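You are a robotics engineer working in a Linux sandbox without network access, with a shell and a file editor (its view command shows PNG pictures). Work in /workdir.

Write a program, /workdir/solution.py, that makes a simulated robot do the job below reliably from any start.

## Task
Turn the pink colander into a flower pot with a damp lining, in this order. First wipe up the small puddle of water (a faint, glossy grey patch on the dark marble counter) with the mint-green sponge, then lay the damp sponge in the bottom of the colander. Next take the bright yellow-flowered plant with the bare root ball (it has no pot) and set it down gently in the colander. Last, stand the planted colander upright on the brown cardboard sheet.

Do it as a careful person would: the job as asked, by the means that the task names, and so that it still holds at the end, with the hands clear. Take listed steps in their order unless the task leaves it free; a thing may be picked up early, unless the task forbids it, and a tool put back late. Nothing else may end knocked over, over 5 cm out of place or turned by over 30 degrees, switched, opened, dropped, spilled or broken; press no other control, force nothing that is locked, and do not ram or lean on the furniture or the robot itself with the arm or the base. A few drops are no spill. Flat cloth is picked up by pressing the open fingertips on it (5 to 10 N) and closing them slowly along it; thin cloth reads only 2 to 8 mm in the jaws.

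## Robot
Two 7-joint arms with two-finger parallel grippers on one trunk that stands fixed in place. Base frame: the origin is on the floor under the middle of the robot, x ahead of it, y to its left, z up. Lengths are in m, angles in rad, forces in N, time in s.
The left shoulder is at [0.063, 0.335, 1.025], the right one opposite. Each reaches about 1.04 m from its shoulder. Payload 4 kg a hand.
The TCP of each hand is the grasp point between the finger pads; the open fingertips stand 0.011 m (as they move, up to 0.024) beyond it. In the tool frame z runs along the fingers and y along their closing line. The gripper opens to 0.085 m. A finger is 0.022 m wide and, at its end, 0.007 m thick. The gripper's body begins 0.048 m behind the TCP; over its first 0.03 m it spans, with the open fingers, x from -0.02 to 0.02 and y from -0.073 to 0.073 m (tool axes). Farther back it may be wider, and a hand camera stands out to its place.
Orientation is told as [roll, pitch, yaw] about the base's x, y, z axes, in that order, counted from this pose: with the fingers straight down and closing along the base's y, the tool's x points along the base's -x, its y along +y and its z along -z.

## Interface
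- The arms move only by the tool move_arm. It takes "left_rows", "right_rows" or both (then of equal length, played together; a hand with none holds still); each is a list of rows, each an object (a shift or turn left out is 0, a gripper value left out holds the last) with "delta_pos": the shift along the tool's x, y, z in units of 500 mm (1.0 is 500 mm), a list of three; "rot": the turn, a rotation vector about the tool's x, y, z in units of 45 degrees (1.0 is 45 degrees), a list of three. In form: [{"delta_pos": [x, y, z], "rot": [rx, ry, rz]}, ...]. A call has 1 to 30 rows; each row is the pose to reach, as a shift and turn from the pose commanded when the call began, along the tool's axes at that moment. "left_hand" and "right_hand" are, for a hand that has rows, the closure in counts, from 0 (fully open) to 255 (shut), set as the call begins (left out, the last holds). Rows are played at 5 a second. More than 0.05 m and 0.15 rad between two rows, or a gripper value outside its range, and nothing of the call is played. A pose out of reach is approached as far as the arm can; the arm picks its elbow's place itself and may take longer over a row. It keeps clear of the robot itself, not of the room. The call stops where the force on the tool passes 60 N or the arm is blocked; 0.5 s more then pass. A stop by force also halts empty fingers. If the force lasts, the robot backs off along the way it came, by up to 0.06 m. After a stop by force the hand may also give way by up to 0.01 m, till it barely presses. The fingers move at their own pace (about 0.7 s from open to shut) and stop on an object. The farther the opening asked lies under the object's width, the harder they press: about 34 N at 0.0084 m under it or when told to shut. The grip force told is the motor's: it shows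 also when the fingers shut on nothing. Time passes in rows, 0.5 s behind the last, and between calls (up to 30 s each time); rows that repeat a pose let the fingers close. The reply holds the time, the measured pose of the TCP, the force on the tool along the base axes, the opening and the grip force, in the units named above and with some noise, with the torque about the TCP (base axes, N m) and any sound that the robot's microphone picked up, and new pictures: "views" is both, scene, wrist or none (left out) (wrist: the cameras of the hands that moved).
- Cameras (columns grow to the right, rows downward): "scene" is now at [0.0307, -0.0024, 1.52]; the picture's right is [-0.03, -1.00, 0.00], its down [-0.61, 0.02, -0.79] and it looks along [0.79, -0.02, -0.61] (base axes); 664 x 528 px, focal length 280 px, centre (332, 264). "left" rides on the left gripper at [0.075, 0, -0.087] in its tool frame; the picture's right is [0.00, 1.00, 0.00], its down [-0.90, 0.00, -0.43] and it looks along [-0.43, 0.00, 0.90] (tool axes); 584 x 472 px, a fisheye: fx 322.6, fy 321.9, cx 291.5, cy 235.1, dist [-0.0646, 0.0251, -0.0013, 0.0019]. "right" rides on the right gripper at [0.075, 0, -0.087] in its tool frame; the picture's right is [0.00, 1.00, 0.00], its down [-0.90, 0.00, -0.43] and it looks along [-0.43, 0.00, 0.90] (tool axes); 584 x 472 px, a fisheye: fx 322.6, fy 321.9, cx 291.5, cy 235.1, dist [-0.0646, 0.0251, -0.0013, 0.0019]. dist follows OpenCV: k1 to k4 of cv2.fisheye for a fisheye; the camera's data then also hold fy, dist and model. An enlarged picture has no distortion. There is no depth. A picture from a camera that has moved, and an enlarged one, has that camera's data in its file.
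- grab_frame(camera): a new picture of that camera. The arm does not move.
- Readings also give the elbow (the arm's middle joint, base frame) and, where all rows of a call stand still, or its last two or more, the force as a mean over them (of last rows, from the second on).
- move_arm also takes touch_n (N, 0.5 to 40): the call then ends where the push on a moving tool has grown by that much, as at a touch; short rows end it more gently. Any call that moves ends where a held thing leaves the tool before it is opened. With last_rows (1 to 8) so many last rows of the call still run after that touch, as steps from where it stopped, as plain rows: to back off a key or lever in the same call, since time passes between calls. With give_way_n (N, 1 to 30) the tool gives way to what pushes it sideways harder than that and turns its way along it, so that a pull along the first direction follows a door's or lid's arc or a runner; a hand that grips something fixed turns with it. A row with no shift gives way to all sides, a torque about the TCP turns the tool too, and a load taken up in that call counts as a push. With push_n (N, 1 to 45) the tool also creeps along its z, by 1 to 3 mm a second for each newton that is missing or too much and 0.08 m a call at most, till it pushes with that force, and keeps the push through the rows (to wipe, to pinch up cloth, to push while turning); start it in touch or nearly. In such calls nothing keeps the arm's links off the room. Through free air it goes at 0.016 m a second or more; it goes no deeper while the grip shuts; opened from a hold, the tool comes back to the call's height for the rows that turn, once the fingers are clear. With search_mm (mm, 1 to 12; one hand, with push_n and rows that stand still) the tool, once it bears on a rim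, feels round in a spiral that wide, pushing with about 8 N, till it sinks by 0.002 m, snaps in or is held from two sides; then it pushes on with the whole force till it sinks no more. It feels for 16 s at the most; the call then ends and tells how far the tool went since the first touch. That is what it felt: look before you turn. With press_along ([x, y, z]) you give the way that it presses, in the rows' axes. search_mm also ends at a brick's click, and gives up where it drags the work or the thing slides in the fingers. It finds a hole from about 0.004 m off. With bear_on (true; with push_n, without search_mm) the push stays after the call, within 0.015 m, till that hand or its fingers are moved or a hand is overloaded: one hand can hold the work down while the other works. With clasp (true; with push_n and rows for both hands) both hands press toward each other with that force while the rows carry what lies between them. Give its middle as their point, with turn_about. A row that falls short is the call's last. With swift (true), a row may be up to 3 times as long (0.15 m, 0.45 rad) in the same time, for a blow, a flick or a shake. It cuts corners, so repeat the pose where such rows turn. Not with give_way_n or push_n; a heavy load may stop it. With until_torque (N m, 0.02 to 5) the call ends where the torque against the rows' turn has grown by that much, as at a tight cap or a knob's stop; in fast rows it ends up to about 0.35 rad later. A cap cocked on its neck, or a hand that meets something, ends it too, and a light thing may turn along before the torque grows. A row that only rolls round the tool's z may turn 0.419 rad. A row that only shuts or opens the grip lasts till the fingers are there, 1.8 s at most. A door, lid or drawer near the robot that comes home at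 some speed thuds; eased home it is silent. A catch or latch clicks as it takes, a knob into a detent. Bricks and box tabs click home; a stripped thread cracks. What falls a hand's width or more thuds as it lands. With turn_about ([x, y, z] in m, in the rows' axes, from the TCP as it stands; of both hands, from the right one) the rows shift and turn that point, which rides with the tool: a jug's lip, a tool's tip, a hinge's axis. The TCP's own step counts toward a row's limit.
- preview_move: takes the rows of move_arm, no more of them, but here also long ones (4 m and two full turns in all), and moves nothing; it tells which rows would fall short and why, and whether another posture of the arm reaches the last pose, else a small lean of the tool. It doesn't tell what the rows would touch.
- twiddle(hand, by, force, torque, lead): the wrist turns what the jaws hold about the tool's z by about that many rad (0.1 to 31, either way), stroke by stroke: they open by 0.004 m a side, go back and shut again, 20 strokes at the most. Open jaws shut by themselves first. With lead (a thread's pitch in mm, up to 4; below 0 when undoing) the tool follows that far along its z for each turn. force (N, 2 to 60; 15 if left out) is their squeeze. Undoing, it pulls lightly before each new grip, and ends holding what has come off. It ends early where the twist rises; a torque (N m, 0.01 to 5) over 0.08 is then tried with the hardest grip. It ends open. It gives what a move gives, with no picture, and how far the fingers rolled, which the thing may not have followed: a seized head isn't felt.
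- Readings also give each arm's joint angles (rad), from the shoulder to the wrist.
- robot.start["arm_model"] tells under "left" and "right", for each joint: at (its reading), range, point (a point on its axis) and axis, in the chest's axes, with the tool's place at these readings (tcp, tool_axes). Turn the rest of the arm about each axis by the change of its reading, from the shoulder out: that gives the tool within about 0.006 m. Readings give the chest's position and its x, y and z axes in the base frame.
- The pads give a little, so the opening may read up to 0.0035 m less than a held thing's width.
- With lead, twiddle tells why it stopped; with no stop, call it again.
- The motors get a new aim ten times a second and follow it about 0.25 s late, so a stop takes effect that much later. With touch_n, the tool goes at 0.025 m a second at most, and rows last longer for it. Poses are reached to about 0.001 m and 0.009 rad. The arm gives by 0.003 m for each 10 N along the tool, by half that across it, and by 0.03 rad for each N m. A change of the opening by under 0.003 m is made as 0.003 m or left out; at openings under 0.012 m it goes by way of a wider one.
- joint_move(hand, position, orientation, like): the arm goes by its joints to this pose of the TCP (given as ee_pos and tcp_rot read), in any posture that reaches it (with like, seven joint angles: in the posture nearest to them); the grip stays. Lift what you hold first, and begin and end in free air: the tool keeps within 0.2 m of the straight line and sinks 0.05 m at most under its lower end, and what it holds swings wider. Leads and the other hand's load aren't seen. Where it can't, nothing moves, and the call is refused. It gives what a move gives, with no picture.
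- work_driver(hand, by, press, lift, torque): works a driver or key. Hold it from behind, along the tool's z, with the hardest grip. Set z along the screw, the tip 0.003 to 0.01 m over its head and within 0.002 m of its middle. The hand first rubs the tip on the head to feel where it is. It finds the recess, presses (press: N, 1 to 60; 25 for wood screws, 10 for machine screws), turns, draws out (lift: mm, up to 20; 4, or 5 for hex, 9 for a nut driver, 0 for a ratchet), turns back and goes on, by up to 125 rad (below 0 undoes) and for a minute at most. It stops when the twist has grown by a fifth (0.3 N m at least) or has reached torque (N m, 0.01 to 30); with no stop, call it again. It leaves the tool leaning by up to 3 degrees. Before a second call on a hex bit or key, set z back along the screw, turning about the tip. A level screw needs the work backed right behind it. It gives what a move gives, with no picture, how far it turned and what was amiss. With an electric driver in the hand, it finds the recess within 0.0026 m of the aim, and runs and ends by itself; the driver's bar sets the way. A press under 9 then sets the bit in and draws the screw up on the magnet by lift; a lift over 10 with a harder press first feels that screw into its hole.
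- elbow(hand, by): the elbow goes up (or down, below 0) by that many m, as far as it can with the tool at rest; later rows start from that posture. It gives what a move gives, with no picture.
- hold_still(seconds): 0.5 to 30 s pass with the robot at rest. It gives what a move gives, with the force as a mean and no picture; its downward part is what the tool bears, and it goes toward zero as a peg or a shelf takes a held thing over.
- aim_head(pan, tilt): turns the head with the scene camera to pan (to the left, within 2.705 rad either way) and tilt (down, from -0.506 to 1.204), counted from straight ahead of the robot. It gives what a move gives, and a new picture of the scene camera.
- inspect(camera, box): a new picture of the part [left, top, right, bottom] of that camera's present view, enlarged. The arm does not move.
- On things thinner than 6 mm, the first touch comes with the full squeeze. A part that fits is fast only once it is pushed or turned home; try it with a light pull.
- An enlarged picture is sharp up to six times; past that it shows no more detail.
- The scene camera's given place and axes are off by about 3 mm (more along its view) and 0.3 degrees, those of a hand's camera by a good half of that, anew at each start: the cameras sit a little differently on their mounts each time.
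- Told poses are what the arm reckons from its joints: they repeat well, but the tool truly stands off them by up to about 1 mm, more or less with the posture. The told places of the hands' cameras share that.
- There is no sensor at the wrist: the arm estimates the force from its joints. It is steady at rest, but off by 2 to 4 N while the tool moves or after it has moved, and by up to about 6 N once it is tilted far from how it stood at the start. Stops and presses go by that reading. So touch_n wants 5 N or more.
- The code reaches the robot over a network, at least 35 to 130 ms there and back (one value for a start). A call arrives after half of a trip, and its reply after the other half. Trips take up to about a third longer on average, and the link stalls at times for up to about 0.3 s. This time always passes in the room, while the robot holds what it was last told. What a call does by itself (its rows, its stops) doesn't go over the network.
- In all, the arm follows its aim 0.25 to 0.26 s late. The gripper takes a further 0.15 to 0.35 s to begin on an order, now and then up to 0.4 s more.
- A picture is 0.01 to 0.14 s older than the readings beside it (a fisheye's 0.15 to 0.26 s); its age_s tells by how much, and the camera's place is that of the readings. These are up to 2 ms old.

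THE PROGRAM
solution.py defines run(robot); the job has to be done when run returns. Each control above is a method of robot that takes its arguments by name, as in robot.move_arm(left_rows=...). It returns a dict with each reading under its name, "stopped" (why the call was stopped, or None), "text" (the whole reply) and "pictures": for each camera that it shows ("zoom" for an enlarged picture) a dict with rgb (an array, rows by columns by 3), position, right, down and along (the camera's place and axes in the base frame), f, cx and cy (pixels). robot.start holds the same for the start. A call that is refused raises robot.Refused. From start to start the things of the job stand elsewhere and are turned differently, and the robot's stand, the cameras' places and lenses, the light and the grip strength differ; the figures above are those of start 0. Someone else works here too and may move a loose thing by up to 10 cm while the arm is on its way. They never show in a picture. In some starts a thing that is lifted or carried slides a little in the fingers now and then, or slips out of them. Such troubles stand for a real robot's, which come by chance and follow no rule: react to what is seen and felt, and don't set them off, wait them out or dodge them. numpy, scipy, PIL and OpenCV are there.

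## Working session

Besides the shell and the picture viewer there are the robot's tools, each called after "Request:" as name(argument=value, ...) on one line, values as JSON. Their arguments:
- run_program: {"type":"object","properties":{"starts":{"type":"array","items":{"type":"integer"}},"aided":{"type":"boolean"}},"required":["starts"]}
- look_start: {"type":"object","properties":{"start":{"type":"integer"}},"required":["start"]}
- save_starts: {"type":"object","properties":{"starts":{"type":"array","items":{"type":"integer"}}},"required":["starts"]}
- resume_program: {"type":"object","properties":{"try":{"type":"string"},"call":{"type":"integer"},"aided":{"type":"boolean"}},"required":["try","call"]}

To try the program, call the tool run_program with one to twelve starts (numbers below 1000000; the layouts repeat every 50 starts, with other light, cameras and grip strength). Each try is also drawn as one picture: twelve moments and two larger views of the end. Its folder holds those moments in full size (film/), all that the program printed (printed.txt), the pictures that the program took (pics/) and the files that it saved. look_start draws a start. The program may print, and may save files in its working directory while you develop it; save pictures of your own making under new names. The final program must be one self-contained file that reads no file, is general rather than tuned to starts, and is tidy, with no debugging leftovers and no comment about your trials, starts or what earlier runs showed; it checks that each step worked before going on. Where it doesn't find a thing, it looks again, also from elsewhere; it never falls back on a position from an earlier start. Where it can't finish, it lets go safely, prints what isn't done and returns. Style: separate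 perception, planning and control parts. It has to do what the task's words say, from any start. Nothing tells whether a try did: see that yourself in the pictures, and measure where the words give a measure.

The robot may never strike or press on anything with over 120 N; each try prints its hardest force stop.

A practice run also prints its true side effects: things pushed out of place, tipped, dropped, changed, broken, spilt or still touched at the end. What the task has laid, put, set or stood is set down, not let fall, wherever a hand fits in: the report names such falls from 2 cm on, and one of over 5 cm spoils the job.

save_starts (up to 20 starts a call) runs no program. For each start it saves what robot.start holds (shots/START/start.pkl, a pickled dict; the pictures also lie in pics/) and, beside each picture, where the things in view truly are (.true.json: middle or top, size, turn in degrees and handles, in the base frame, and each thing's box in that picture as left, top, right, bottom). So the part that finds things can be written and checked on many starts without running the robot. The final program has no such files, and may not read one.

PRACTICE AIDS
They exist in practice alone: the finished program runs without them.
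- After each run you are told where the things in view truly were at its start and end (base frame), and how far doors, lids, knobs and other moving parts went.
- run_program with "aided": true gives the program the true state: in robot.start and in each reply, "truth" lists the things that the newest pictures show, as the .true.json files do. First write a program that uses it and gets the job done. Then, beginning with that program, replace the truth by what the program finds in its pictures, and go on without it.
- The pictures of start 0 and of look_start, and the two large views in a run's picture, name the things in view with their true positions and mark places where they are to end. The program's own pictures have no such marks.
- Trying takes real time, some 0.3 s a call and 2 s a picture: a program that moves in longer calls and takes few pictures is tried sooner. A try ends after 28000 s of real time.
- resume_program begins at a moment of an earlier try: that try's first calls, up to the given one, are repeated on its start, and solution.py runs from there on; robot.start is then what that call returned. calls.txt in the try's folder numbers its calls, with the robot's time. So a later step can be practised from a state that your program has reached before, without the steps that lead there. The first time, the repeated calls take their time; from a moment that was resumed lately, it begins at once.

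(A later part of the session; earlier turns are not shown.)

```bash
cd /workdir; sed -n 421,850p solution.py
```

```text
        inner, outer = points - width * outward, points + width * outward
        step = view.sample(view.shade, outer) - view.sample(view.shade, inner)
        steps.append(np.nan_to_num(step) * view.sample(bare, inner, 0))
    return np.clip(np.array(steps) / 0.35, -0.5, 1).mean((0, 2))


@lru_cache(maxsize=4)
def plant_maps(view):
    """How much each pixel looks like soil, which is darker and warmer than the marble, and like the crown."""
    light, red, _ = marble_colour(view)
    warm = cv2.GaussianBlur(view.red, (0, 0), 2) - red
    soil = np.clip((light - view.shade) / 0.5, 0, 1) * np.clip(warm / 0.05 + 0.4, 0, 1) * (warm < 0.35)
    return soil, cv2.blur((view.leaf() | view.bloom()).astype(np.float32), (7, 7))


def plant_colours(view, plant, shifts):
    """For each shift of the plant: how well soil fills its ball's outline, and leaves or flowers its crown."""
    edge = ball_outline(view, plant)[0][::4] - plant.ball
    ball = np.vstack([0.4 * edge, 0.75 * edge])
    crown = np.vstack([reach * plant.axis + 0.6 * edge for reach in (LEAF_REACH, BLOOM_REACH - 0.02)])
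    middle = plant.ball + np.reshape(shifts, (-1, 1, 3))
    soil, foliage = plant_maps(view)
    return (view.sample(soil, middle + ball, 0).mean(1) + view.sample(foliage, middle + crown, 0).mean(1)) / 2


def plant_likeness(views, plant, shifts):
    """For each shift of the plant: how well it fits these views, by its ball's outline and by its colours."""
    return np.mean([ball_contrast(view, plant, shifts) + plant_colours(view, plant, shifts) for view in views], 0)


def fit_ball(view, guess):
    """The plant moved so that its ball fits a near view best, and how well. A standing one keeps its height."""
    fallen = guess.tilt > UPRIGHT
    grid = Grid.around((0, 0), 0.028, 0.004)
    shifts = np.reshape([grid.points(z) for z in (np.arange(-0.03, 0.021, 0.01) if fallen else [0.0])], (-1, 3))
    rough = shifts[np.argmax(ball_contrast(view, guess, shifts) - 60 * shifts[:, 2] ** 2)]

    def moved(change):
        return Plant(guess.ball + change[:3], turn('z', change[3]) @ guess.axis)

    change, score = climb(lambda v: ball_contrast(view, moved(v), np.zeros(3))[0] - 60 * v[2] ** 2 - 0.3 * v[3] ** 2,
                          np.append(rough, 0.0), [0.003, 0.003, 0.005 * fallen, 0.1 * fallen])
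    return moved(change), score


def crossing(origins, points):
    """The point nearest to the rays from these origins through these points."""
    across = [np.eye(3) - np.outer(ray, ray) for ray in map(unit, np.subtract(points, origins))]
    return np.linalg.solve(sum(across), sum(plane @ origin for plane, origin in zip(across, origins)))


def resting_plant(xy, lean, colander=None):
    """The plant whose ball rests at xy, on the counter or the lining; lean is its tilt as a level vector."""
    tilt = np.linalg.norm(lean)
    rise = BALL_HEIGHT / 2 * np.cos(tilt)
    floor = COUNTER
    if colander is not None and gap(xy, colander) < 0.1:
        floor = colander[2] + BED_HEIGHT + 1.5 * max(gap(xy, colander) - 0.045, 0)      # the wall rises
    z = floor + max(BALL_FOOT * np.sin(tilt) + rise, BALL_TOP * np.sin(tilt) - rise)
    return Plant(at_height(xy, z), at_height(np.sin(tilt) * unit(lean), np.cos(tilt)))


def best_plant(guesses, fit, colander):
    """The best fit of a resting plant, starting from the best of the guesses, and that plant."""
    if not guesses:
        return 0.0, None

    def placed(pose):
        plant = resting_plant(pose[:2], pose[2:4], colander)
        return Plant(plant.ball + pose[4] * UP, plant.axis)

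    guess = np.append(best_of(guesses), 0.0)
    off_lining = gap(guess, colander) < 0.1 and placed(guess).tilt > UPRIGHT        # and so perhaps lower
    pose, score = climb(lambda v: fit(placed(v), np.zeros((1, 3)))[0] - 100 * v[4] ** 2,
                        guess, [0.004, 0.004, 0.1, 0.1, -0.012 * off_lining])
    return score, placed(pose)


def plant_under(views, bloom, colander):
    """Likeness and pose of the plant, at any lean, whose flowers are at that point."""
    def fit(plant, shifts):
        apart = np.linalg.norm(plant.ball + BLOOM_REACH * plant.axis + shifts - bloom, axis=-1)
        return plant_likeness(views, plant, shifts) - 60 * apart ** 2

    shifts = Grid.around((0, 0), 0.025, 0.005).points(0.0).reshape(-1, 3)
    guesses = []
    for tilt in np.linspace(0, LYING, 5):
        for lean in tilt * level(np.linspace(0, 2 * np.pi, 1 + int(23 * np.sin(tilt)), endpoint=False))[:, :2]:
            plant = resting_plant(bloom[:2] - BLOOM_REACH * np.sin(tilt) * unit(lean), lean, colander)
            if abs(plant.ball[2] + BLOOM_REACH * np.cos(tilt) - bloom[2]) < 0.04:
                scores = fit(plant, shifts)
                guesses.append((-scores.max(), np.append((plant.ball + shifts[scores.argmax()])[:2], lean)))
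    return best_plant(guesses, fit, colander)


def plant_around(views, near, colander):
    """Likeness and pose of the plant that stands or lies on the counter somewhere round that point."""
    everywhere = Grid.around((0, 0), 0.27, 0.008).points(0.0).reshape(-1, 3)
    guesses = []
    for lean in [np.zeros(2), *LYING * level(np.radians(np.arange(0, 360, 15)))[:, :2]]:
        plant = resting_plant(near[:2], lean)
        shifts = everywhere[np.argsort(sum(plant_colours(view, plant, everywhere) for view in views))[-60:]]
        scores = plant_likeness(views, plant, shifts)
        guesses.append((-scores.max(), np.append((plant.ball + shifts[scores.argmax()])[:2], lean)))
    return best_plant(guesses, lambda plant, shifts: plant_likeness(views, plant, shifts), colander)


def find_plant(views, near, colander):
    """Likeness and pose of the plant, however it rests. Some view has to show its yellow flowers."""
    sightings = [point for point in (find_bloom(view, near, near[2]) for view in views) if point is not None]
    likeness, plant = 0.0, None
    if len(sightings) == len(views):
        likeness, plant = plant_under(views, crossing([view.origin for view in views], sightings), colander)
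    if likeness < FAIR_FIT and sightings:
        likeness, plant = plant_around(views, near, colander)
    return likeness, plant


def faces_flowers(view):
    """Whether a hand's camera shows the flowers, which are out of its sight while the hand holds the ball."""
    return view.bloom().mean() > 0.005


def amid_leaves(view):
    """Whether the crown fills the middle of a hand's picture, as it does right at the jaws."""
    width, height = view.size // 3
    return (view.leaf() | view.bloom())[height:2 * height, width:2 * width].mean() > 0.4


def ball_slide(before, after, plant, grasp):
    """How the held plant has moved in the jaws between two pictures of that hand's camera, or None if unclear.

    Plant and grasp are as they were in the first picture. The pale specks on the soil are matched.
    The answer is the ball's shift along the tool's x and z, and its pitch away from the hand.
    """
    grid = Grid.around((0, 0), BALL_TOP, 0.0015)
    face = plant.ball + grid.points(BALL_HEIGHT / 2) @ tilt_to(plant.axis).T
    soil = cv2.erode((cv2.GaussianBlur(before.red, (0, 0), 3) > 0).astype(np.uint8), np.ones((11, 11)))
    face = face[(np.linalg.norm(grid.xy, axis=-1) < BALL_TOP - 0.005) & (before.sample(soil, face, 0) > 0.5)]
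    if len(face) < 50:
        return None
    old, new = before.specks(), after.specks()
    pattern = before.sample(old, face[None], 0)[0]
    pattern = unit(pattern - pattern.mean())

    def match(shifts, pitch):
        turned = grasp.point + Rotation.from_rotvec(-pitch * grasp.axes[:, 1]).apply(face - grasp.point)
        seen = before.sample(new, turned + (shifts @ grasp.axes[:, ::2].T)[:, None], 0)
        seen -= seen.mean(1, keepdims=True)
        return seen @ pattern / (np.linalg.norm(seen, axis=1) + 1e-6)

    shifts = Grid((-0.021, 0.0151, -0.0105, 0.0121), 0.0015).xy.reshape(-1, 2)
    guesses = []
    for pitch in np.radians(np.arange(-15, 41, 2.5)):
        scores = match(shifts, pitch)
        guesses.append((-scores.max(), np.append(shifts[scores.argmax()], pitch)))
    slide, score = climb(lambda v: match(v[None, :2], v[2])[0], best_of(guesses), [0.001, 0.001, 0.02])
    return slide if score > 0.6 else None


def bare_places(view, plant):
    """Places on the counter or the cardboard where nothing but that plant stands or lies."""
    light, red, yellow = marble_colour(view)
    plain = (abs(view.red - red) < 0.14) & (abs(view.yellow - yellow - 0.08) < 0.18) & (view.light > light - 0.6)
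    plain = (plain & ~view.pink()).astype(np.uint8)
    for middle in (plant.ball + reach * plant.axis for reach in (0.0, LEAF_REACH, BLOOM_REACH)):
        ring = middle + CROWN_RADIUS * level(np.linspace(0, 2 * np.pi, 16, endpoint=False)) @ view.axes
        cv2.fillConvexPoly(plain, view.project(ring).astype(np.int32), 1)
    grid = Grid((0.38, 0.88, -0.5, 0.52), 0.01)
    share = mean_under(view.sample(plain, grid.points(COUNTER), 0), np.hypot(*grid.offsets(0.07)) < 0.07)
    return grid.points(COUNTER)[::4, ::4][share[::4, ::4] > 0.92]


def puddle_map(view, grid, size=0.026):
    """How much each cell looks like the middle of a wet patch of that radius; NaN where it is hidden.

    Water is smooth, a little lighter than the marble and greyer than the marble on every side.
    """
    points = grid.points(COUNTER)
    light, red, yellow = (view.sample(image, points) - usual for image, usual
                          in zip((view.light, view.red, view.yellow), marble_colour(view)))
    marble = (abs(light) < 0.45) & (abs(red + yellow) < 0.22) & (abs(red - yellow) < 0.09)
    marble &= view.sample(view.above_fingers(), points, 0) > 0.5
    marble = cv2.erode(marble.astype(np.uint8), np.ones((3, 3))) > 0
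    warmth, light = np.where(marble, red + yellow, 0), np.where(marble, light, 0)
    x, y = grid.offsets(size + 0.04)
    radius, sector = np.hypot(x, y), np.floor(np.arctan2(y, x) / (np.pi / 3)) % 6
    core, ring = radius < size, (radius > size + 0.016) & (radius < size + 0.036)

    def mean(image, kernel, least=0.4):
        share = mean_under(marble, kernel)
        return np.where(share > least, mean_under(image, kernel) / np.maximum(share, least), np.nan)

    def spread(image):
        return np.sqrt(np.maximum(mean(image ** 2, core) - mean(image, core) ** 2, 0))

    inside = mean(warmth, core, 0.8)
    drops = np.sort([mean(warmth, ring & (sector == k)) - inside for k in range(6)], 0)
    greyer = np.minimum((drops[0] + drops[2]) / 2, -inside)
    lighter = mean(light, core)
    misfit = np.maximum(abs(lighter - mean(light, ring) - 0.09) - 0.1, 0) + np.maximum(0.05 - lighter, 0)
    cramped = np.maximum(0.75 - mean_under(marble | (view.sample(view.pink(), points, 0) > 0.5), ring), 0)
    return greyer - 0.6 * spread(warmth) - 0.3 * spread(light) - 0.4 * misfit - 0.15 * cramped


def wet_patches(views, near=None, size=0.026):
    """The patches that look wet in every view that shows them (glare moves with the camera), the clearest first."""
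    grid = Grid.search(near, 0.13, 0.004)
    score = np.nan_to_num(np.fmin.reduce([puddle_map(view, grid, size) for view in views]), nan=-1.0)
    if near is not None:
        score[np.linalg.norm(grid.xy - near[:2], axis=-1) > 0.07] = -1.0
    patches = []
    while score.max() > 0.02 and len(patches) < 5:
        centre, _ = grid.peak(score)
        patches.append(at_height(centre, COUNTER))
        score[np.linalg.norm(grid.xy - centre, axis=-1) < 0.08] = -1.0
    return patches


def sponge_in_jaws(view, pose):
    """Whether a hand's own camera shows mint green just ahead of its jaws."""
    spots = np.stack(np.meshgrid(np.linspace(0.012, 0.03, 5), np.linspace(-0.015, 0.015, 5), [0.004]), -1)[:, :, 0]
    return view.sample(view.mint(), pose.point + spots @ pose.axes.T, 0).mean() > 0.5


# ------------------------------------------------------------------ planning: the arms

SHOULDER = {'left': np.array([0.06, 0.33, 1.025]), 'right': np.array([0.06, -0.33, 1.025])}
JOINT_SIGNS = {'left': np.array([-1, 1, 1, 1, 1, 1, 1]), 'right': np.array([1, 1, -1, 1, -1, 1, -1])}
OUTWARD = {'left': 1, 'right': -1}
UPPER_ARM, FOREARM, HAND = 0.421, 0.314, 0.31
HALF_TURN = np.diag([-1.0, -1.0, 1.0])
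JAW_SPAN = 0.085

# Balls that fill the gripper, its camera and the wrist: x, y, z in the tool frame, and radius.
HAND_SHAPE = np.array([
    [0, 0.048, 0.0, 0.013], [0, -0.048, 0.0, 0.013], [0, 0.054, -0.055, 0.022], [0, -0.054, -0.055, 0.022],
    [0, 0, -0.085, 0.042], [0, 0, -0.135, 0.048], [0, 0, -0.19, 0.047], [0, 0, -0.25, 0.05], [0, 0, -HAND, 0.056],
    [0.079, 0, -0.095, 0.02], [0.055, 0.03, -0.147, 0.02], [0.055, -0.03, -0.147, 0.02], [-0.04, 0, -0.098, 0.014]])
HAND_WITH_PLANT = np.vstack([HAND_SHAPE, [-0.007, 0, 0.005, 0.055], [0.117, 0, -0.04, 0.09]])

# Obstacles are upright posts: x, y, radius and top. These are the robot's trunk, the counter, and
# the room that is left to whatever stands on it to either side of the work.
SURROUNDINGS = [(-0.02, 0.0, 0.13, 1.62), (0.6, 0.0, 9.0, COUNTER),
                (0.6, 9.52, 9.0, COUNTER + 0.27), (0.6, -9.64, 9.0, COUNTER + 0.27),
                (0.6, 9.82, 9.0, COUNTER + 0.45), (0.6, -9.82, 9.0, COUNTER + 0.45)]


def limbs(side, angles):
    """Elbow, wrist and tool pose of a posture: seven joint angles, all counted the same way round."""
    upper = turn('ZYZ', angles[:3])
    fore = upper @ turn('y', angles[3])
    axes = fore @ turn('ZYZ', angles[4:]) @ HALF_TURN
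    elbow = SHOULDER[side] + UPPER_ARM * upper[:, 2]
    wrist = elbow + FOREARM * fore[:, 2]
    return elbow, wrist, Pose(wrist + HAND * axes[:, 2], axes)


def ball_joint(axes, near):
    """The three angles of the shoulder or the wrist, with the first within a quarter turn of near."""
    first = near + wrap(bearing(axes[:, 2]) - near, np.pi)
    rest = turn('z', -first) @ axes
    return [first, np.arctan2(rest[0, 2], rest[2, 2]), np.arctan2(rest[1, 0], rest[1, 1])]


def posture(side, pose):
    """The posture for a pose that keeps the elbow high and the wrist least wound up."""
    reach = pose.backed(HAND).point - SHOULDER[side]
    span, along = np.clip(np.linalg.norm(reach), 0.15, UPPER_ARM + FOREARM - 1e-4), unit(reach)
    ahead = (span ** 2 + UPPER_ARM ** 2 - FOREARM ** 2) / (2 * span)
    above = unit(UP - along[2] * along)
    options = []
    for swivel in (0.0, 0.35, -0.35):
        aside = np.cos(swivel) * above + np.sin(swivel) * np.cross(along, above)
        upper = unit(ahead * along + np.sqrt(UPPER_ARM ** 2 - ahead ** 2) * aside)
        fore = unit(span * along - UPPER_ARM * upper)
        hinge = unit(np.cross(upper, fore))
        frame, bend = np.column_stack([np.cross(hinge, upper), hinge, upper]), np.arccos(upper @ fore)
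        wrist = ball_joint((frame @ turn('y', bend)).T @ pose.axes @ HALF_TURN, 0.0)
        options.append((abs(swivel) + abs(wrist[0]), np.array([*ball_joint(frame, bearing(along)), bend, *wrist])))
    return best_of(options)


def twist(side, pose):
    """How far the wrist is wound from its middle in that pose."""
    return abs(posture(side, pose)[[4, 6]].sum())


def reach_margin(side, *poses):
    """How far the worst of these poses is from the ends of the arm's joints, roughly in metres."""
    margins = []
    for pose in poses:
        span = np.linalg.norm(pose.backed(HAND).point - SHOULDER[side])
        angles = posture(side, pose)
        margins += [0.725 - span, span - 0.275, 0.15 * (1.98 - abs(angles[5])), 0.1 * (2.92 - abs(angles[6]))]
    return min(margins)


def distances(side, postures, posts, shape=HAND_SHAPE):
    """For each post, the least distance of the hand and the forearm from it in these postures."""
    balls = []
    for angles in postures:
        elbow, wrist, tool = limbs(side, angles)
        balls.append(np.column_stack([tool.point + shape[:, :3] @ tool.axes.T, shape[:, 3]]))
        balls.append([[*(wrist + share * (elbow - wrist)), 0.06] for share in (0.3, 0.65, 1.0)])
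    balls, posts = np.vstack(balls)[:, None], np.reshape(posts, (-1, 4))
    beside = np.linalg.norm(balls[..., :2] - posts[:, :2], axis=-1) - posts[:, 2]
    over = balls[..., 2] - posts[:, 3]
    outside = np.hypot(np.maximum(beside, 0), np.maximum(over, 0)) + np.minimum(np.maximum(beside, over), 0)
    return (outside - balls[..., 3]).min(0)


def clearance(side, posts, *poses):
    return float(distances(side, [posture(side, pose) for pose in poses], posts).min(initial=1.0))


def colander_posts(colander):
    x, y, floor = colander.place
    top = floor + RIM_HEIGHT + 0.002
    if colander.yaw is None:
        return [(x, y, HANDLE_REACH + 0.008, top)]
    grips = [colander.place + (HANDLE_REACH - 0.014) * level(colander.yaw + half + off)
             for half in (0, np.pi) for off in (-0.2, 0, 0.2)]
    return [(x, y, RIM_RADIUS, top)] + [(grip[0], grip[1], 0.022, top) for grip in grips]


def wall_posts(colander):
    """The colander as a hollow thing that gives way a little, for a hand that reaches into it."""
    ring = colander.place + (RIM_RADIUS + 0.005) * level(np.linspace(0, 2 * np.pi, 36, endpoint=False))
    return [(x, y, 0.005, floor + RIM_HEIGHT) for x, y, floor in ring]


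def plant_posts(plant):
    crown = plant.ball + 0.13 * plant.axis
    return [(*plant.ball[:2], BALL_TOP, plant.ball[2] + BALL_TOP), (*crown[:2], CROWN_RADIUS, crown[2] + 0.07)]


def outstretched(side, direction, radius, z, lean):
    """The hand in front of its shoulder in that direction, leaning the same way."""
    return Pose(at_height(SHOULDER[side] + radius * level(direction), z), hand_axes(direction, lean))


def parked(side):
    return outstretched(side, OUTWARD[side] * np.radians(66), 0.39, 1.28, 0.4)


def plan_route(side, start, goal, posts, shape):
    """Postures that lead from the start posture to the goal's, rising where the direct way is too tight."""
    end = posture(side, goal)
    posts = SURROUNDINGS + posts
    wanted = np.minimum(0.05, distances(side, [start, end], posts, shape) - 0.004)
    shoulder, tuck = np.array([0, -1.0, 0, 0, 0, 0, 0]), np.array([0, -1.0, 0, 0.6, 0, 0, 0])
    detours = [[]] + [[(share, size * way) for share in shares] for size in (0.15, 0.3, 0.5, 0.75)
                      for way in (shoulder, tuck) for shares in ([0.5], [0.1], [0.9], [0.1, 0.9], [0.0, 1.0])]
    routes = []
    for detour in detours:
        stops = [start] + [start + share * (end - start) + lift for share, lift in detour] + [end]
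        legs = list(zip(stops, stops[1:]))
        passed = [angles for a, b in legs for angles in np.linspace(a, b, 2 + int(abs(b - a).max() / 0.1))]
        lack = np.maximum(wanted - distances(side, passed, posts, shape), 0).sum()
        lack += max(max(stop[3] for stop in stops) - 2.45, 0)
        routes.append((lack + 0.001 * sum(abs(b - a).max() + 1 for a, b in legs), legs))
        if not detour and lack == 0:
            break
    return [stop for a, b in best_of(routes) for stop in straight_legs(side, a, b)]


def straight_legs(side, start, end):
    """Halve a turn of the joints until the tool hardly strays from the straight line on any leg."""
    first, middle, last = (limbs(side, angles)[2].point for angles in (start, (start + end) / 2, end))
    if np.linalg.norm(middle - (first + last) / 2) < 0.12 and middle[2] > min(first[2], last[2]) - 0.03:
        return [end]
    return straight_legs(side, start, (start + end) / 2) + straight_legs(side, (start + end) / 2, end)


# ------------------------------------------------------------------ planning: the steps

SPONGE_GRIP = 0.024             # height of the TCP over the underside of the held sponge
STROKE = 0.055                  # half the length of a wiping stroke

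BALL_GRIP = 0.008               # of the TCP over the middle of the held root ball
BALL_SHORT = 0.003              # and short of its axis
PICK_LEAN = np.radians(70)      # any steeper, and the hand camera meets the crown
RELEASE_LEAN = np.radians(58)   # any flatter, and the gripper meets the rim
RELEASE_AHEAD = 0.014           # the plant rights itself toward the hand as the hand leaves
RELEASE_HEIGHT = 0.1095         # any higher, and the wide top of the ball sticks in the open jaws
CARRY_HEIGHT = COUNTER + 0.22
HANGING_HEIGHT = CARRY_HEIGHT + 0.06    # for a plant that hangs on the fingers by its leaves
CRADLE = np.radians(18)         # the carried plant is tipped back, so that it leans into the jaws

WALL_GRIP, WALL_RADIUS, WALL_LEAN = 0.098, 0.103, np.radians(23)
COLANDER_LIFT = 0.034           # clears the cardboard's edge even if the colander sags in the jaws
PAD_LENGTH = 0.036              # the lever by which a sagging colander prises the jaws apart


def plan_lookouts(target, eye):
    """Each arm's high pose that sees the target from another side than that eye does; the better first."""
    plans = []
    for side in SHOULDER:
        options = []
        for distance, z, lean, cost in ((0.3, 1.28, np.radians(55), 0.0), (0.18, 1.3, np.radians(25), 1.0)):
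            for heading in np.radians(np.arange(-90, 91, 10)):
                pose = Pose(at_height(target - distance * level(heading), z), hand_axes(heading, lean))
                if reach_margin(side, pose) > 0.02 and clearance(side, SURROUNDINGS, pose) > 0.05:
                    apart = abs(wrap(heading - bearing(target - eye)))
                    options.append((cost + gap(pose.point, parked(side).point) - min(apart, 1.1), (side, pose)))
        plans += cheapest_first(options)[:1]
    return [plan for _, plan in cheapest_first(plans)]


def plan_sponge_grasp(sponge, posts):
    """Arm and pose that take the sponge across its width from above."""
    options = []
    for side in SHOULDER:
        for heading in (sponge.yaw, sponge.yaw + np.pi):
            for lean in (0.0, 0.3, -0.3):
                pose = Pose(sponge.place + SPONGE_GRIP * UP, hand_axes(heading, lean))
                room = clearance(side, posts, pose, pose.backed(0.05), pose.backed(0.1))
                if reach_margin(side, pose, pose.backed(0.15)) > 0 and room > -0.01:
                    cost = 0.02 * twist(side, pose) + 0.1 * gap(pose.point, SHOULDER[side]) + 0.2 * abs(lean)
                    options.append((cost - 5 * min(room, 0.02), (side, pose)))
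    return best_of(options)


def plan_stroke(side, puddle, posts):
    """The two ends of a stroke of the sponge's long side across the puddle, at the counter's height."""
    options = []
    for heading in np.radians(np.arange(-180, 180, 15)):
        middle = Pose(puddle + SPONGE_GRIP * UP, hand_axes(heading))
        for half in (STROKE, 0.6 * STROKE):
```

```bash
cd /workdir; sed -n 851,1260p solution.py
```

```text
            ends = [middle.shifted(sign * half * middle.axes[:, 1]) for sign in (-1, 1)]
            room = clearance(side, posts, *ends, middle, *(end.backed(0.06) for end in ends))
            if reach_margin(side, *ends, *(end.backed(0.06) for end in ends)) > 0 and room > 0:
                options.append((0.01 * twist(side, middle) - min(room, 0.05) - half, ends))
    return best_of(options)


def cradled(pose, tip=CRADLE):
    """The pose in which a plant is carried, over one in which it is taken or set down."""
    return pose.raised_to(CARRY_HEIGHT).tipped(tip)


def under_leaves(grasp):
    """The pose in which the level fingers are clear of the leaves of a plant that would be gripped in that one."""
    return grasp.shifted(0.017 * UP).tipped(CRADLE)


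def lift_way(plant, grasp):
    """The hand's way up with the plant. One that stood is tipped back as it rises."""
    if plant.tilt > UPRIGHT:
        return [grasp.shifted(0.13 * UP)]
    return [grasp.shifted(0.08 * UP).tipped(CRADLE), cradled(grasp)]


def plan_hover(side, start, release):
    """Where the plant is carried to over the colander: tipped back as far as the arm's reach allows."""
    upright = release.tipped(PICK_LEAN - RELEASE_LEAN)
    for tip in np.linspace(CRADLE, 0, 7):
        hover = cradled(upright, tip)
        if reach_margin(side, *(start.toward(hover, share) for share in (0.7, 0.85, 1.0))) > 0.005:
            break
    return hover


def fit_for_planting(slide):
    """Whether a plant that has moved in the jaws by this much will still come to stand on the lining."""
    rise, ahead, pitch = slide
    return -0.003 < rise < 0.006 and abs(ahead) < 0.004 and np.radians(-6) < pitch < np.radians(3.5)


def release_pose(colander, heading):
    """Where the hand lets the plant go: its ball on the lining, the gripper just clear of the rim."""
    return Pose(colander.place + RELEASE_AHEAD * level(heading) + RELEASE_HEIGHT * UP, hand_axes(heading, RELEASE_LEAN))


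def over_rim(release, lack):
    """The release pose made steeper, for a gripper that meets the rim that much too early."""
    return release.tipped(-np.clip(lack, 0, 0.007) / (RIM_RADIUS + RELEASE_AHEAD))


def drawn_out(release):
    """Where the open jaws are clear of the ball: drawn back on the level, and steeper for the rim's sake."""
    heading = bearing(release.axes[:, 2])
    return Pose(release.point - 0.022 * level(heading) + 0.002 * UP, hand_axes(heading, RELEASE_LEAN - np.radians(6)))


def plan_release_heading(side, colander, lining_yaw=None):
    """The heading for setting the plant in: along the sponge, so that the ball's edge lands on it."""
    options = []
    for heading in np.radians(np.arange(-110, 111, 3)):
        pose = release_pose(colander, heading)
        margin = reach_margin(side, pose, pose.raised_to(CARRY_HEIGHT), drawn_out(pose).backed(0.13))
        if margin > 0:
            cost = -min(margin, 0.05) + 0.02 * abs(heading + OUTWARD[side] * np.radians(55))
            if colander.yaw is not None:
                cost += 0.03 * max(0.5 - abs(wrap(heading - colander.yaw, np.pi)), 0)
            if lining_yaw is not None:
                cost += 0.3 * abs(wrap(heading - lining_yaw, np.pi))
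            options.append((cost, heading))
    return best_of(options)


def ball_way(plant, heading, flatter=0.0):
    """The hand's way to the root ball, from the side that would have that heading were the plant upright.

    It comes in low, where the ball is narrow, and then rises.
    """
    tilt = tilt_to(plant.axis)
    grasp = Pose(plant.ball + tilt @ (BALL_GRIP * UP - BALL_SHORT * level(heading)),
                 tilt @ hand_axes(heading, PICK_LEAN + flatter))
    low = grasp.shifted(-0.012 * plant.axis)
    return [grasp.backed(0.12).shifted(0.03 * UP), low.backed(0.065),
            low.shifted(-0.04 * tilt @ level(heading)), low, grasp]


def ball_options(side, plant, posts, headings, flatter=0.0, leeway=-0.04):
    """Cost and heading of each way in which that arm can get its jaws round the root ball."""
    for heading in np.radians(headings):
        way = ball_way(plant, heading, flatter)
        margin = reach_margin(side, way[0], way[3], lift_way(plant, way[4])[-1])
        if margin > 0:
            room, outer = (clearance(side, near, way[0], way[1], way[3]) for near in (posts, SURROUNDINGS))
            if room > 0.002 and outer > leeway:
                yield -min(margin, 0.04) - 2 * min(room, 0.06) - 2 * min(outer, 0.01), heading


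def plan_standing_grasp(plant, posts):
    """The heading for the right hand, which does the planting, to take a standing plant from the side."""
    return best_of([(cost + 0.03 * abs(heading - np.radians(45)), heading)
                    for cost, heading in ball_options('right', plant, posts, np.arange(-20, 101, 3))])


def plan_fallen_grasps(plant, posts):
    """Arm, heading and added lean for taking a fallen plant from above: each arm's best, the better first."""
    fallen = bearing(plant.axis)
    spread = np.degrees(np.arcsin(0.64 / max(np.sin(plant.tilt), 0.64)))    # any wider puts a finger under the ball
    headings = np.degrees(fallen) + np.linspace(-spread, spread, 17)
    plans = []
    for side in SHOULDER:
        options = [(cost + 0.2 * abs(heading - fallen) + 0.3 * flatter, (side, heading, flatter))
                   for flatter in np.radians([0, 10, 20, 27, 34])
                   for cost, heading in ball_options(side, plant, posts, headings, flatter)]
        plans += cheapest_first(options)[:1]
    return [plan for _, plan in cheapest_first(plans)]


def plan_standing_place(side, places, colander):
    """The plant as that arm can stand it on a bare place, for the right hand to take it; and the heading.

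    Places near the middle of the counter's depth keep the plant within reach should it topple.
    """
    posts = colander_posts(colander)
    options = []
    for place in places:
        plant = Plant(place + BALL_HEIGHT / 2 * UP, UP)
        if gap(place, colander.place) > 0.25 and place[1] > colander.place[1]:
            takes = [cost for cost, _ in ball_options('right', plant, posts, np.arange(0, 91, 10), leeway=0.008)]
            if not takes:
                continue
            for cost, heading in ball_options(side, plant, posts, np.arange(-50, 91, 10), leeway=0.008):
                cost += min(takes) + 0.01 * abs(heading - np.radians(35)) + 0.4 * abs(place[0] - 0.58)
                options.append((cost, (plant, heading)))
    return best_of(options)


def wall_pose(place, heading, roll):
    """The jaws astride the colander's wall, the fingers pointing down along it toward the heading."""
    return Pose(place - WALL_RADIUS * level(heading) + WALL_GRIP * UP, hand_axes(heading, WALL_LEAN, roll))


def on_sheet(sheet, point, margin):
    """Whether a point lies over the cardboard, at least that far inside its edges."""
    along, across, _ = abs((point - sheet.place) @ turn('z', sheet.yaw))
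    return along < SHEET_LENGTH / 2 - margin and across < SHEET_WIDTH / 2 - margin


def plan_set_down(side, goal, roll):
    """The pose that stands the held colander as near the goal as the arm reaches, and how far short it is."""
    heading = bearing(goal - SHOULDER[side])
    for short in np.arange(0, 0.3, 0.003):
        pose = wall_pose(goal - short * level(heading), heading, roll)
        if reach_margin(side, pose, pose.shifted(COLANDER_LIFT * UP)) > 0:
            break
    return pose, short


def colander_way(grasp, down):
    """Stops and paces of the held colander: up, and then across, each in three gentle stages."""
    lift = [(grasp.shifted(share * COLANDER_LIFT * UP), 0.003) for share in (0.25, 0.55, 1.0)]
    return lift + [(grasp.toward(down, share).shifted(COLANDER_LIFT * UP), 0.01) for share in (0.33, 0.67, 1.0)]


def levelled(pose, prised):
    """The pose tipped back and raised by the sag of a colander that has prised the jaws this far apart."""
    sag = np.clip(prised / PAD_LENGTH, 0, 0.32)
    back = Rotation.from_rotvec(-sag * level(bearing(pose.axes[:, 2]) + np.pi / 2))
    return Pose(pose.point + 0.1 * max(sag - 0.15, 0) * UP, back.as_matrix() @ pose.axes)


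def plan_colander_grasp(colander, goal, posts):
    """Arm, heading and roll for pinching the wall between the handles."""
    options = []
    for side in SHOULDER:
        facing = bearing(colander.place - SHOULDER[side])
        for roll in (np.pi / 2, -np.pi / 2):
            _, short = plan_set_down(side, goal, roll)
            for heading in facing + np.radians(np.arange(-75, 76, 3)):
                pose = wall_pose(colander.place, heading, roll)
                margin = reach_margin(side, pose, pose.backed(0.12))
                free = abs(wrap(heading - colander.yaw, np.pi))
                if margin > 0 and free > np.radians(38):
                    cost = (3 * short - 2 * min(clearance(side, posts, pose, pose.backed(0.06)), 0.0)
                            - min(margin, 0.04) - 0.05 * min(free, np.radians(55))
                            + 0.02 * abs(heading - bearing(goal - SHOULDER[side]))
                            + 0.01 * twist(side, pose) + 0.1 * gap(goal, SHOULDER[side]))
                    options.append((cost, (side, heading, roll)))
    return best_of(options)

# ------------------------------------------------------------------ control

HEAD_TILT = 0.72
TOLD_AXES = np.diag([-1.0, 1.0, -1.0])          # of a tool whose roll, pitch and yaw read zero


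class Setback(Exception):
    """A step did not go as planned; it may be tried again after a new look."""


def in_rows(start, goal, step, spin):
    """The poses along a straight line, easing in and out, no farther apart than step and spin."""
    count = int(max(np.linalg.norm(goal.point - start.point) / step, angle_between(start.axes, goal.axes) / spin)) + 1
    pace = np.ones(count)
    if count > 3:
        pace = np.minimum(np.minimum(np.arange(1, count + 3), np.arange(count + 2, 0, -1)) / 2.5, 1)
    return [start.toward(goal, share) for share in np.cumsum(pace) / pace.sum()]


class Rig:
    """The robot and its latest readings."""

    def __init__(self, robot):
        self.robot = robot
        self.readings = dict(robot.start)
        self.overview = None            # the scene camera's view straight ahead
        self.pan = None
        self.asked = {}                 # the opening last asked of each hand

    def call(self, control, **arguments):
        try:
            reply = getattr(self.robot, control)(**arguments)
        except self.robot.Refused as refusal:
            raise Setback(f'{control} was refused: {refusal}')
        self.readings.update(reply)
        return reply

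    def pose(self, side):
        point, angles = self.readings[side + '_ee_pos'], self.readings[side + '_tcp_rot']
        return Pose(np.array(point), turn('xyz', angles) @ TOLD_AXES)

    def opening(self, side):
        return self.readings[side + '_grip_width']

    def look(self, side):
        return View(self.call('grab_frame', camera=side)['pictures'][side])

    def look_round(self, pan=0.0):
        view = View(self.call('aim_head', pan=pan, tilt=HEAD_TILT)['pictures']['scene'])
        self.pan = pan
        if pan == 0:
            self.overview = view
        return view

    def zoom(self, centre, half):
        if self.pan != 0:
            self.look_round()
        return View(self.call('inspect', camera='scene', box=self.overview.box(centre, half))['pictures']['zoom'])

    def play(self, side, goals, step, spin=0.08, **options):
        """Straight lines through the goals; returns why the robot stopped, or None."""
        legs = zip([self.pose(side), *goals], goals)
        poses = [pose for start, goal in legs for pose in in_rows(start, goal, step, spin)]
        for first in range(0, len(poses), 30):
            now = self.pose(side)
            rows = [{'delta_pos': (now.axes.T @ (pose.point - now.point) / 0.5).tolist(),
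                     'rot': (Rotation.from_matrix(now.axes.T @ pose.axes).as_rotvec() / (np.pi / 4)).tolist()}
                    for pose in poses[first:first + 30]]
            stopped = self.call('move_arm', **{side + '_rows': rows}, **options)['stopped']
            if stopped:
                return stopped
        return None

    def expect(self, side, goal, stopped=None):
        if stopped:
            raise Setback(stopped)
        now = self.pose(side)
        if np.linalg.norm(now.point - goal.point) > 0.012 or angle_between(now.axes, goal.axes) > 0.08:
            raise Setback(f'the {side} hand fell short of {goal.point.round(3)}')

    def move(self, side, *goals, step=0.02, spin=0.08):
        """Straight lines through free air."""
        self.expect(side, goals[-1], self.play(side, goals, step, spin))

    def feel(self, side, *goals, touch=6, step=0.005):
        """Go slowly through the goals until the tool bears on something; tells whether it did."""
        stopped = self.play(side, goals, step, touch_n=touch)
        if stopped and 'as much as was asked' not in stopped:
            raise Setback(stopped)
        return bool(stopped)

    def swing(self, side, pose, angles):
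        """One turn of the joints to that pose and posture; tells whether the robot found a way."""
        try:
            reply = self.call('joint_move', hand=side, position=pose.point.tolist(),
                              orientation=Rotation.from_matrix(pose.axes @ TOLD_AXES).as_euler('xyz').tolist(),
                              like=(angles * JOINT_SIGNS[side]).tolist())
        except Setback:
            return False
        self.expect(side, pose, reply['stopped'])
        return True

    def travel(self, side, goal, posts, shape=HAND_SHAPE):
        """Go by the joints to the goal, clear of the posts; where a leg is refused, go half of it by rows."""
        for _ in range(4):
            last = np.array(self.readings[side + '_joint angles']) * JOINT_SIGNS[side]
            route = plan_route(side, last, goal, posts, shape)
            for angles, pose in zip(route, [limbs(side, angles)[2] for angles in route[:-1]] + [goal]):
                if not self.swing(side, pose, angles):
                    self.move(side, *(limbs(side, last + share * (angles - last))[2] for share in (0.25, 0.5)))
                    break
                last = angles
            else:
                return
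        raise Setback(f'the {side} arm found no way to {goal.point.round(3)}')

    def park(self, side, posts):
        if np.linalg.norm(self.pose(side).point - parked(side).point) > 0.02:
            self.travel(side, parked(side), posts)

    def grip(self, side, opening):
        """Move the jaws and wait for them."""
        self.asked[side] = opening
        closure = int(round(255 * (1 - opening / JAW_SPAN)))
        still = [{'delta_pos': [0, 0, 0]}] * 4
        for _ in range(2):
            if not self.call('move_arm', **{side + '_rows': still, side + '_hand': closure})['stopped']:
                return

    def open(self, side):
        if self.opening(side) < JAW_SPAN - 0.002:
            self.grip(side, JAW_SPAN)

# ------------------------------------------------------------------ the job

ATTEMPTS = 15
SPONGE_SQUEEZE, BALL_SQUEEZE = 0.052, 0.070     # openings asked of the jaws
BALL_PRELOAD = 0.003    # the jaws hold the tapered ball this far under its width, so that they cannot squeeze it out


@dataclass
class Load:
    """What a hand holds, and the hand's way from free air to where it can set that down again."""
    thing: str
    side: str
    way: list = ()
    pitch: float = 0.0              # of the plant away from the hand, as it was gripped
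    width: float = None             # of the root ball, where it was gripped
    slide: Callable = lambda: None  # measures how the root ball has moved in the jaws since


class Job:
    """The steps of the job. Each looks before it acts, checks what it did, and raises Setback otherwise."""

    def __init__(self, robot):
        self.rig = Rig(robot)
        self.load = None
        self.puddle = self.colander = self.plant = self.sheet = None
        self.dry = self.lined = self.planted = False
        self.upset = False              # the last step was broken off
        self.lining_yaw = None          # of the sponge, as long as it is known to lie squarely in the colander
        self.bench = None               # where the colander was lined
        self.head_error = np.zeros(3)   # of the scene camera at the colander, as a hand's camera shows it

    def next_step(self):
        """Look at the counter and tell which step is due; None once the job is done."""
        if self.upset:
            self.retreat()
            self.upset = False
        self.survey()
        if not self.dry:
            return self.wipe
        if not self.lined:
            return self.line
        self.sheet = self.search('cardboard sheet', find_sheet)
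        self.locate_plant()
        self.planted = self.plant.tilt < UPRIGHT and gap(self.plant.ball, self.colander.place) < RIM_RADIUS
        if self.planted:
            return None if on_sheet(self.sheet, self.colander.place, FOOT_RADIUS + 0.015) else self.stand
        if self.colander.place[0] > self.bench[0] + 0.12:
            return self.fetch
        if self.plant.tilt > UPRIGHT or plan_standing_grasp(self.plant, colander_posts(self.colander)) is None:
            return self.raise_plant
        return self.line if self.lining_yaw is None else self.pot

    def left_to_do(self):
        steps = ['wipe up the puddle', 'lay the sponge in the colander', 'set the plant in the colander',
                 'stand the colander on the cardboard']
        return steps[self.dry + self.lined + self.planted:]

    # ---- letting go

    def let_go(self):
        if self.load:
            self.rig.grip(self.load.side, JAW_SPAN)
            self.load = None

    def put_down(self, rest):
        """Lower what the hand holds toward that pose until it bears, and leave it the way that the hand came."""
        rig, side, way = self.rig, self.load.side, self.load.way
        if rig.pose(side).point[2] > rest.point[2] + 0.05:
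            rig.move(side, rest.shifted(0.04 * UP), step=0.012, spin=0.05)
        rig.feel(side, rest.shifted(-0.008 * UP), touch=9)
        self.let_go()
        rig.move(side, *way[-2::-1], step=0.008)

    def put_plant_down(self):
        """Stand the held plant on the counter; the hand makes up for any pitch of the plant in the jaws."""
        rig, side, rest = self.rig, self.load.side, self.load.way[-1]
        if gap(rig.pose(side).point, rest.point) > 0.03:
            rig.move(side, cradled(rig.pose(side), 0.0), cradled(rest), spin=0.05)
        if rig.pose(side).point[2] > rest.point[2] + 0.1:
            rig.move(side, rest.shifted(0.09 * UP).tipped(CRADLE))
        if not self.holds_plant():
            raise Setback('the plant is not in the hand')
        slide = self.load.slide()
        pitch = self.load.pitch + (np.radians(5) if slide is None else slide[2])
        self.put_down(rest.tipped(np.clip(pitch, 0, np.radians(14))))

    def shed_plant(self):
        """The ball has left the jaws. A plant that is caught on the fingers by its leaves is stood on the counter."""
        rig, side = self.rig, self.load.side
```

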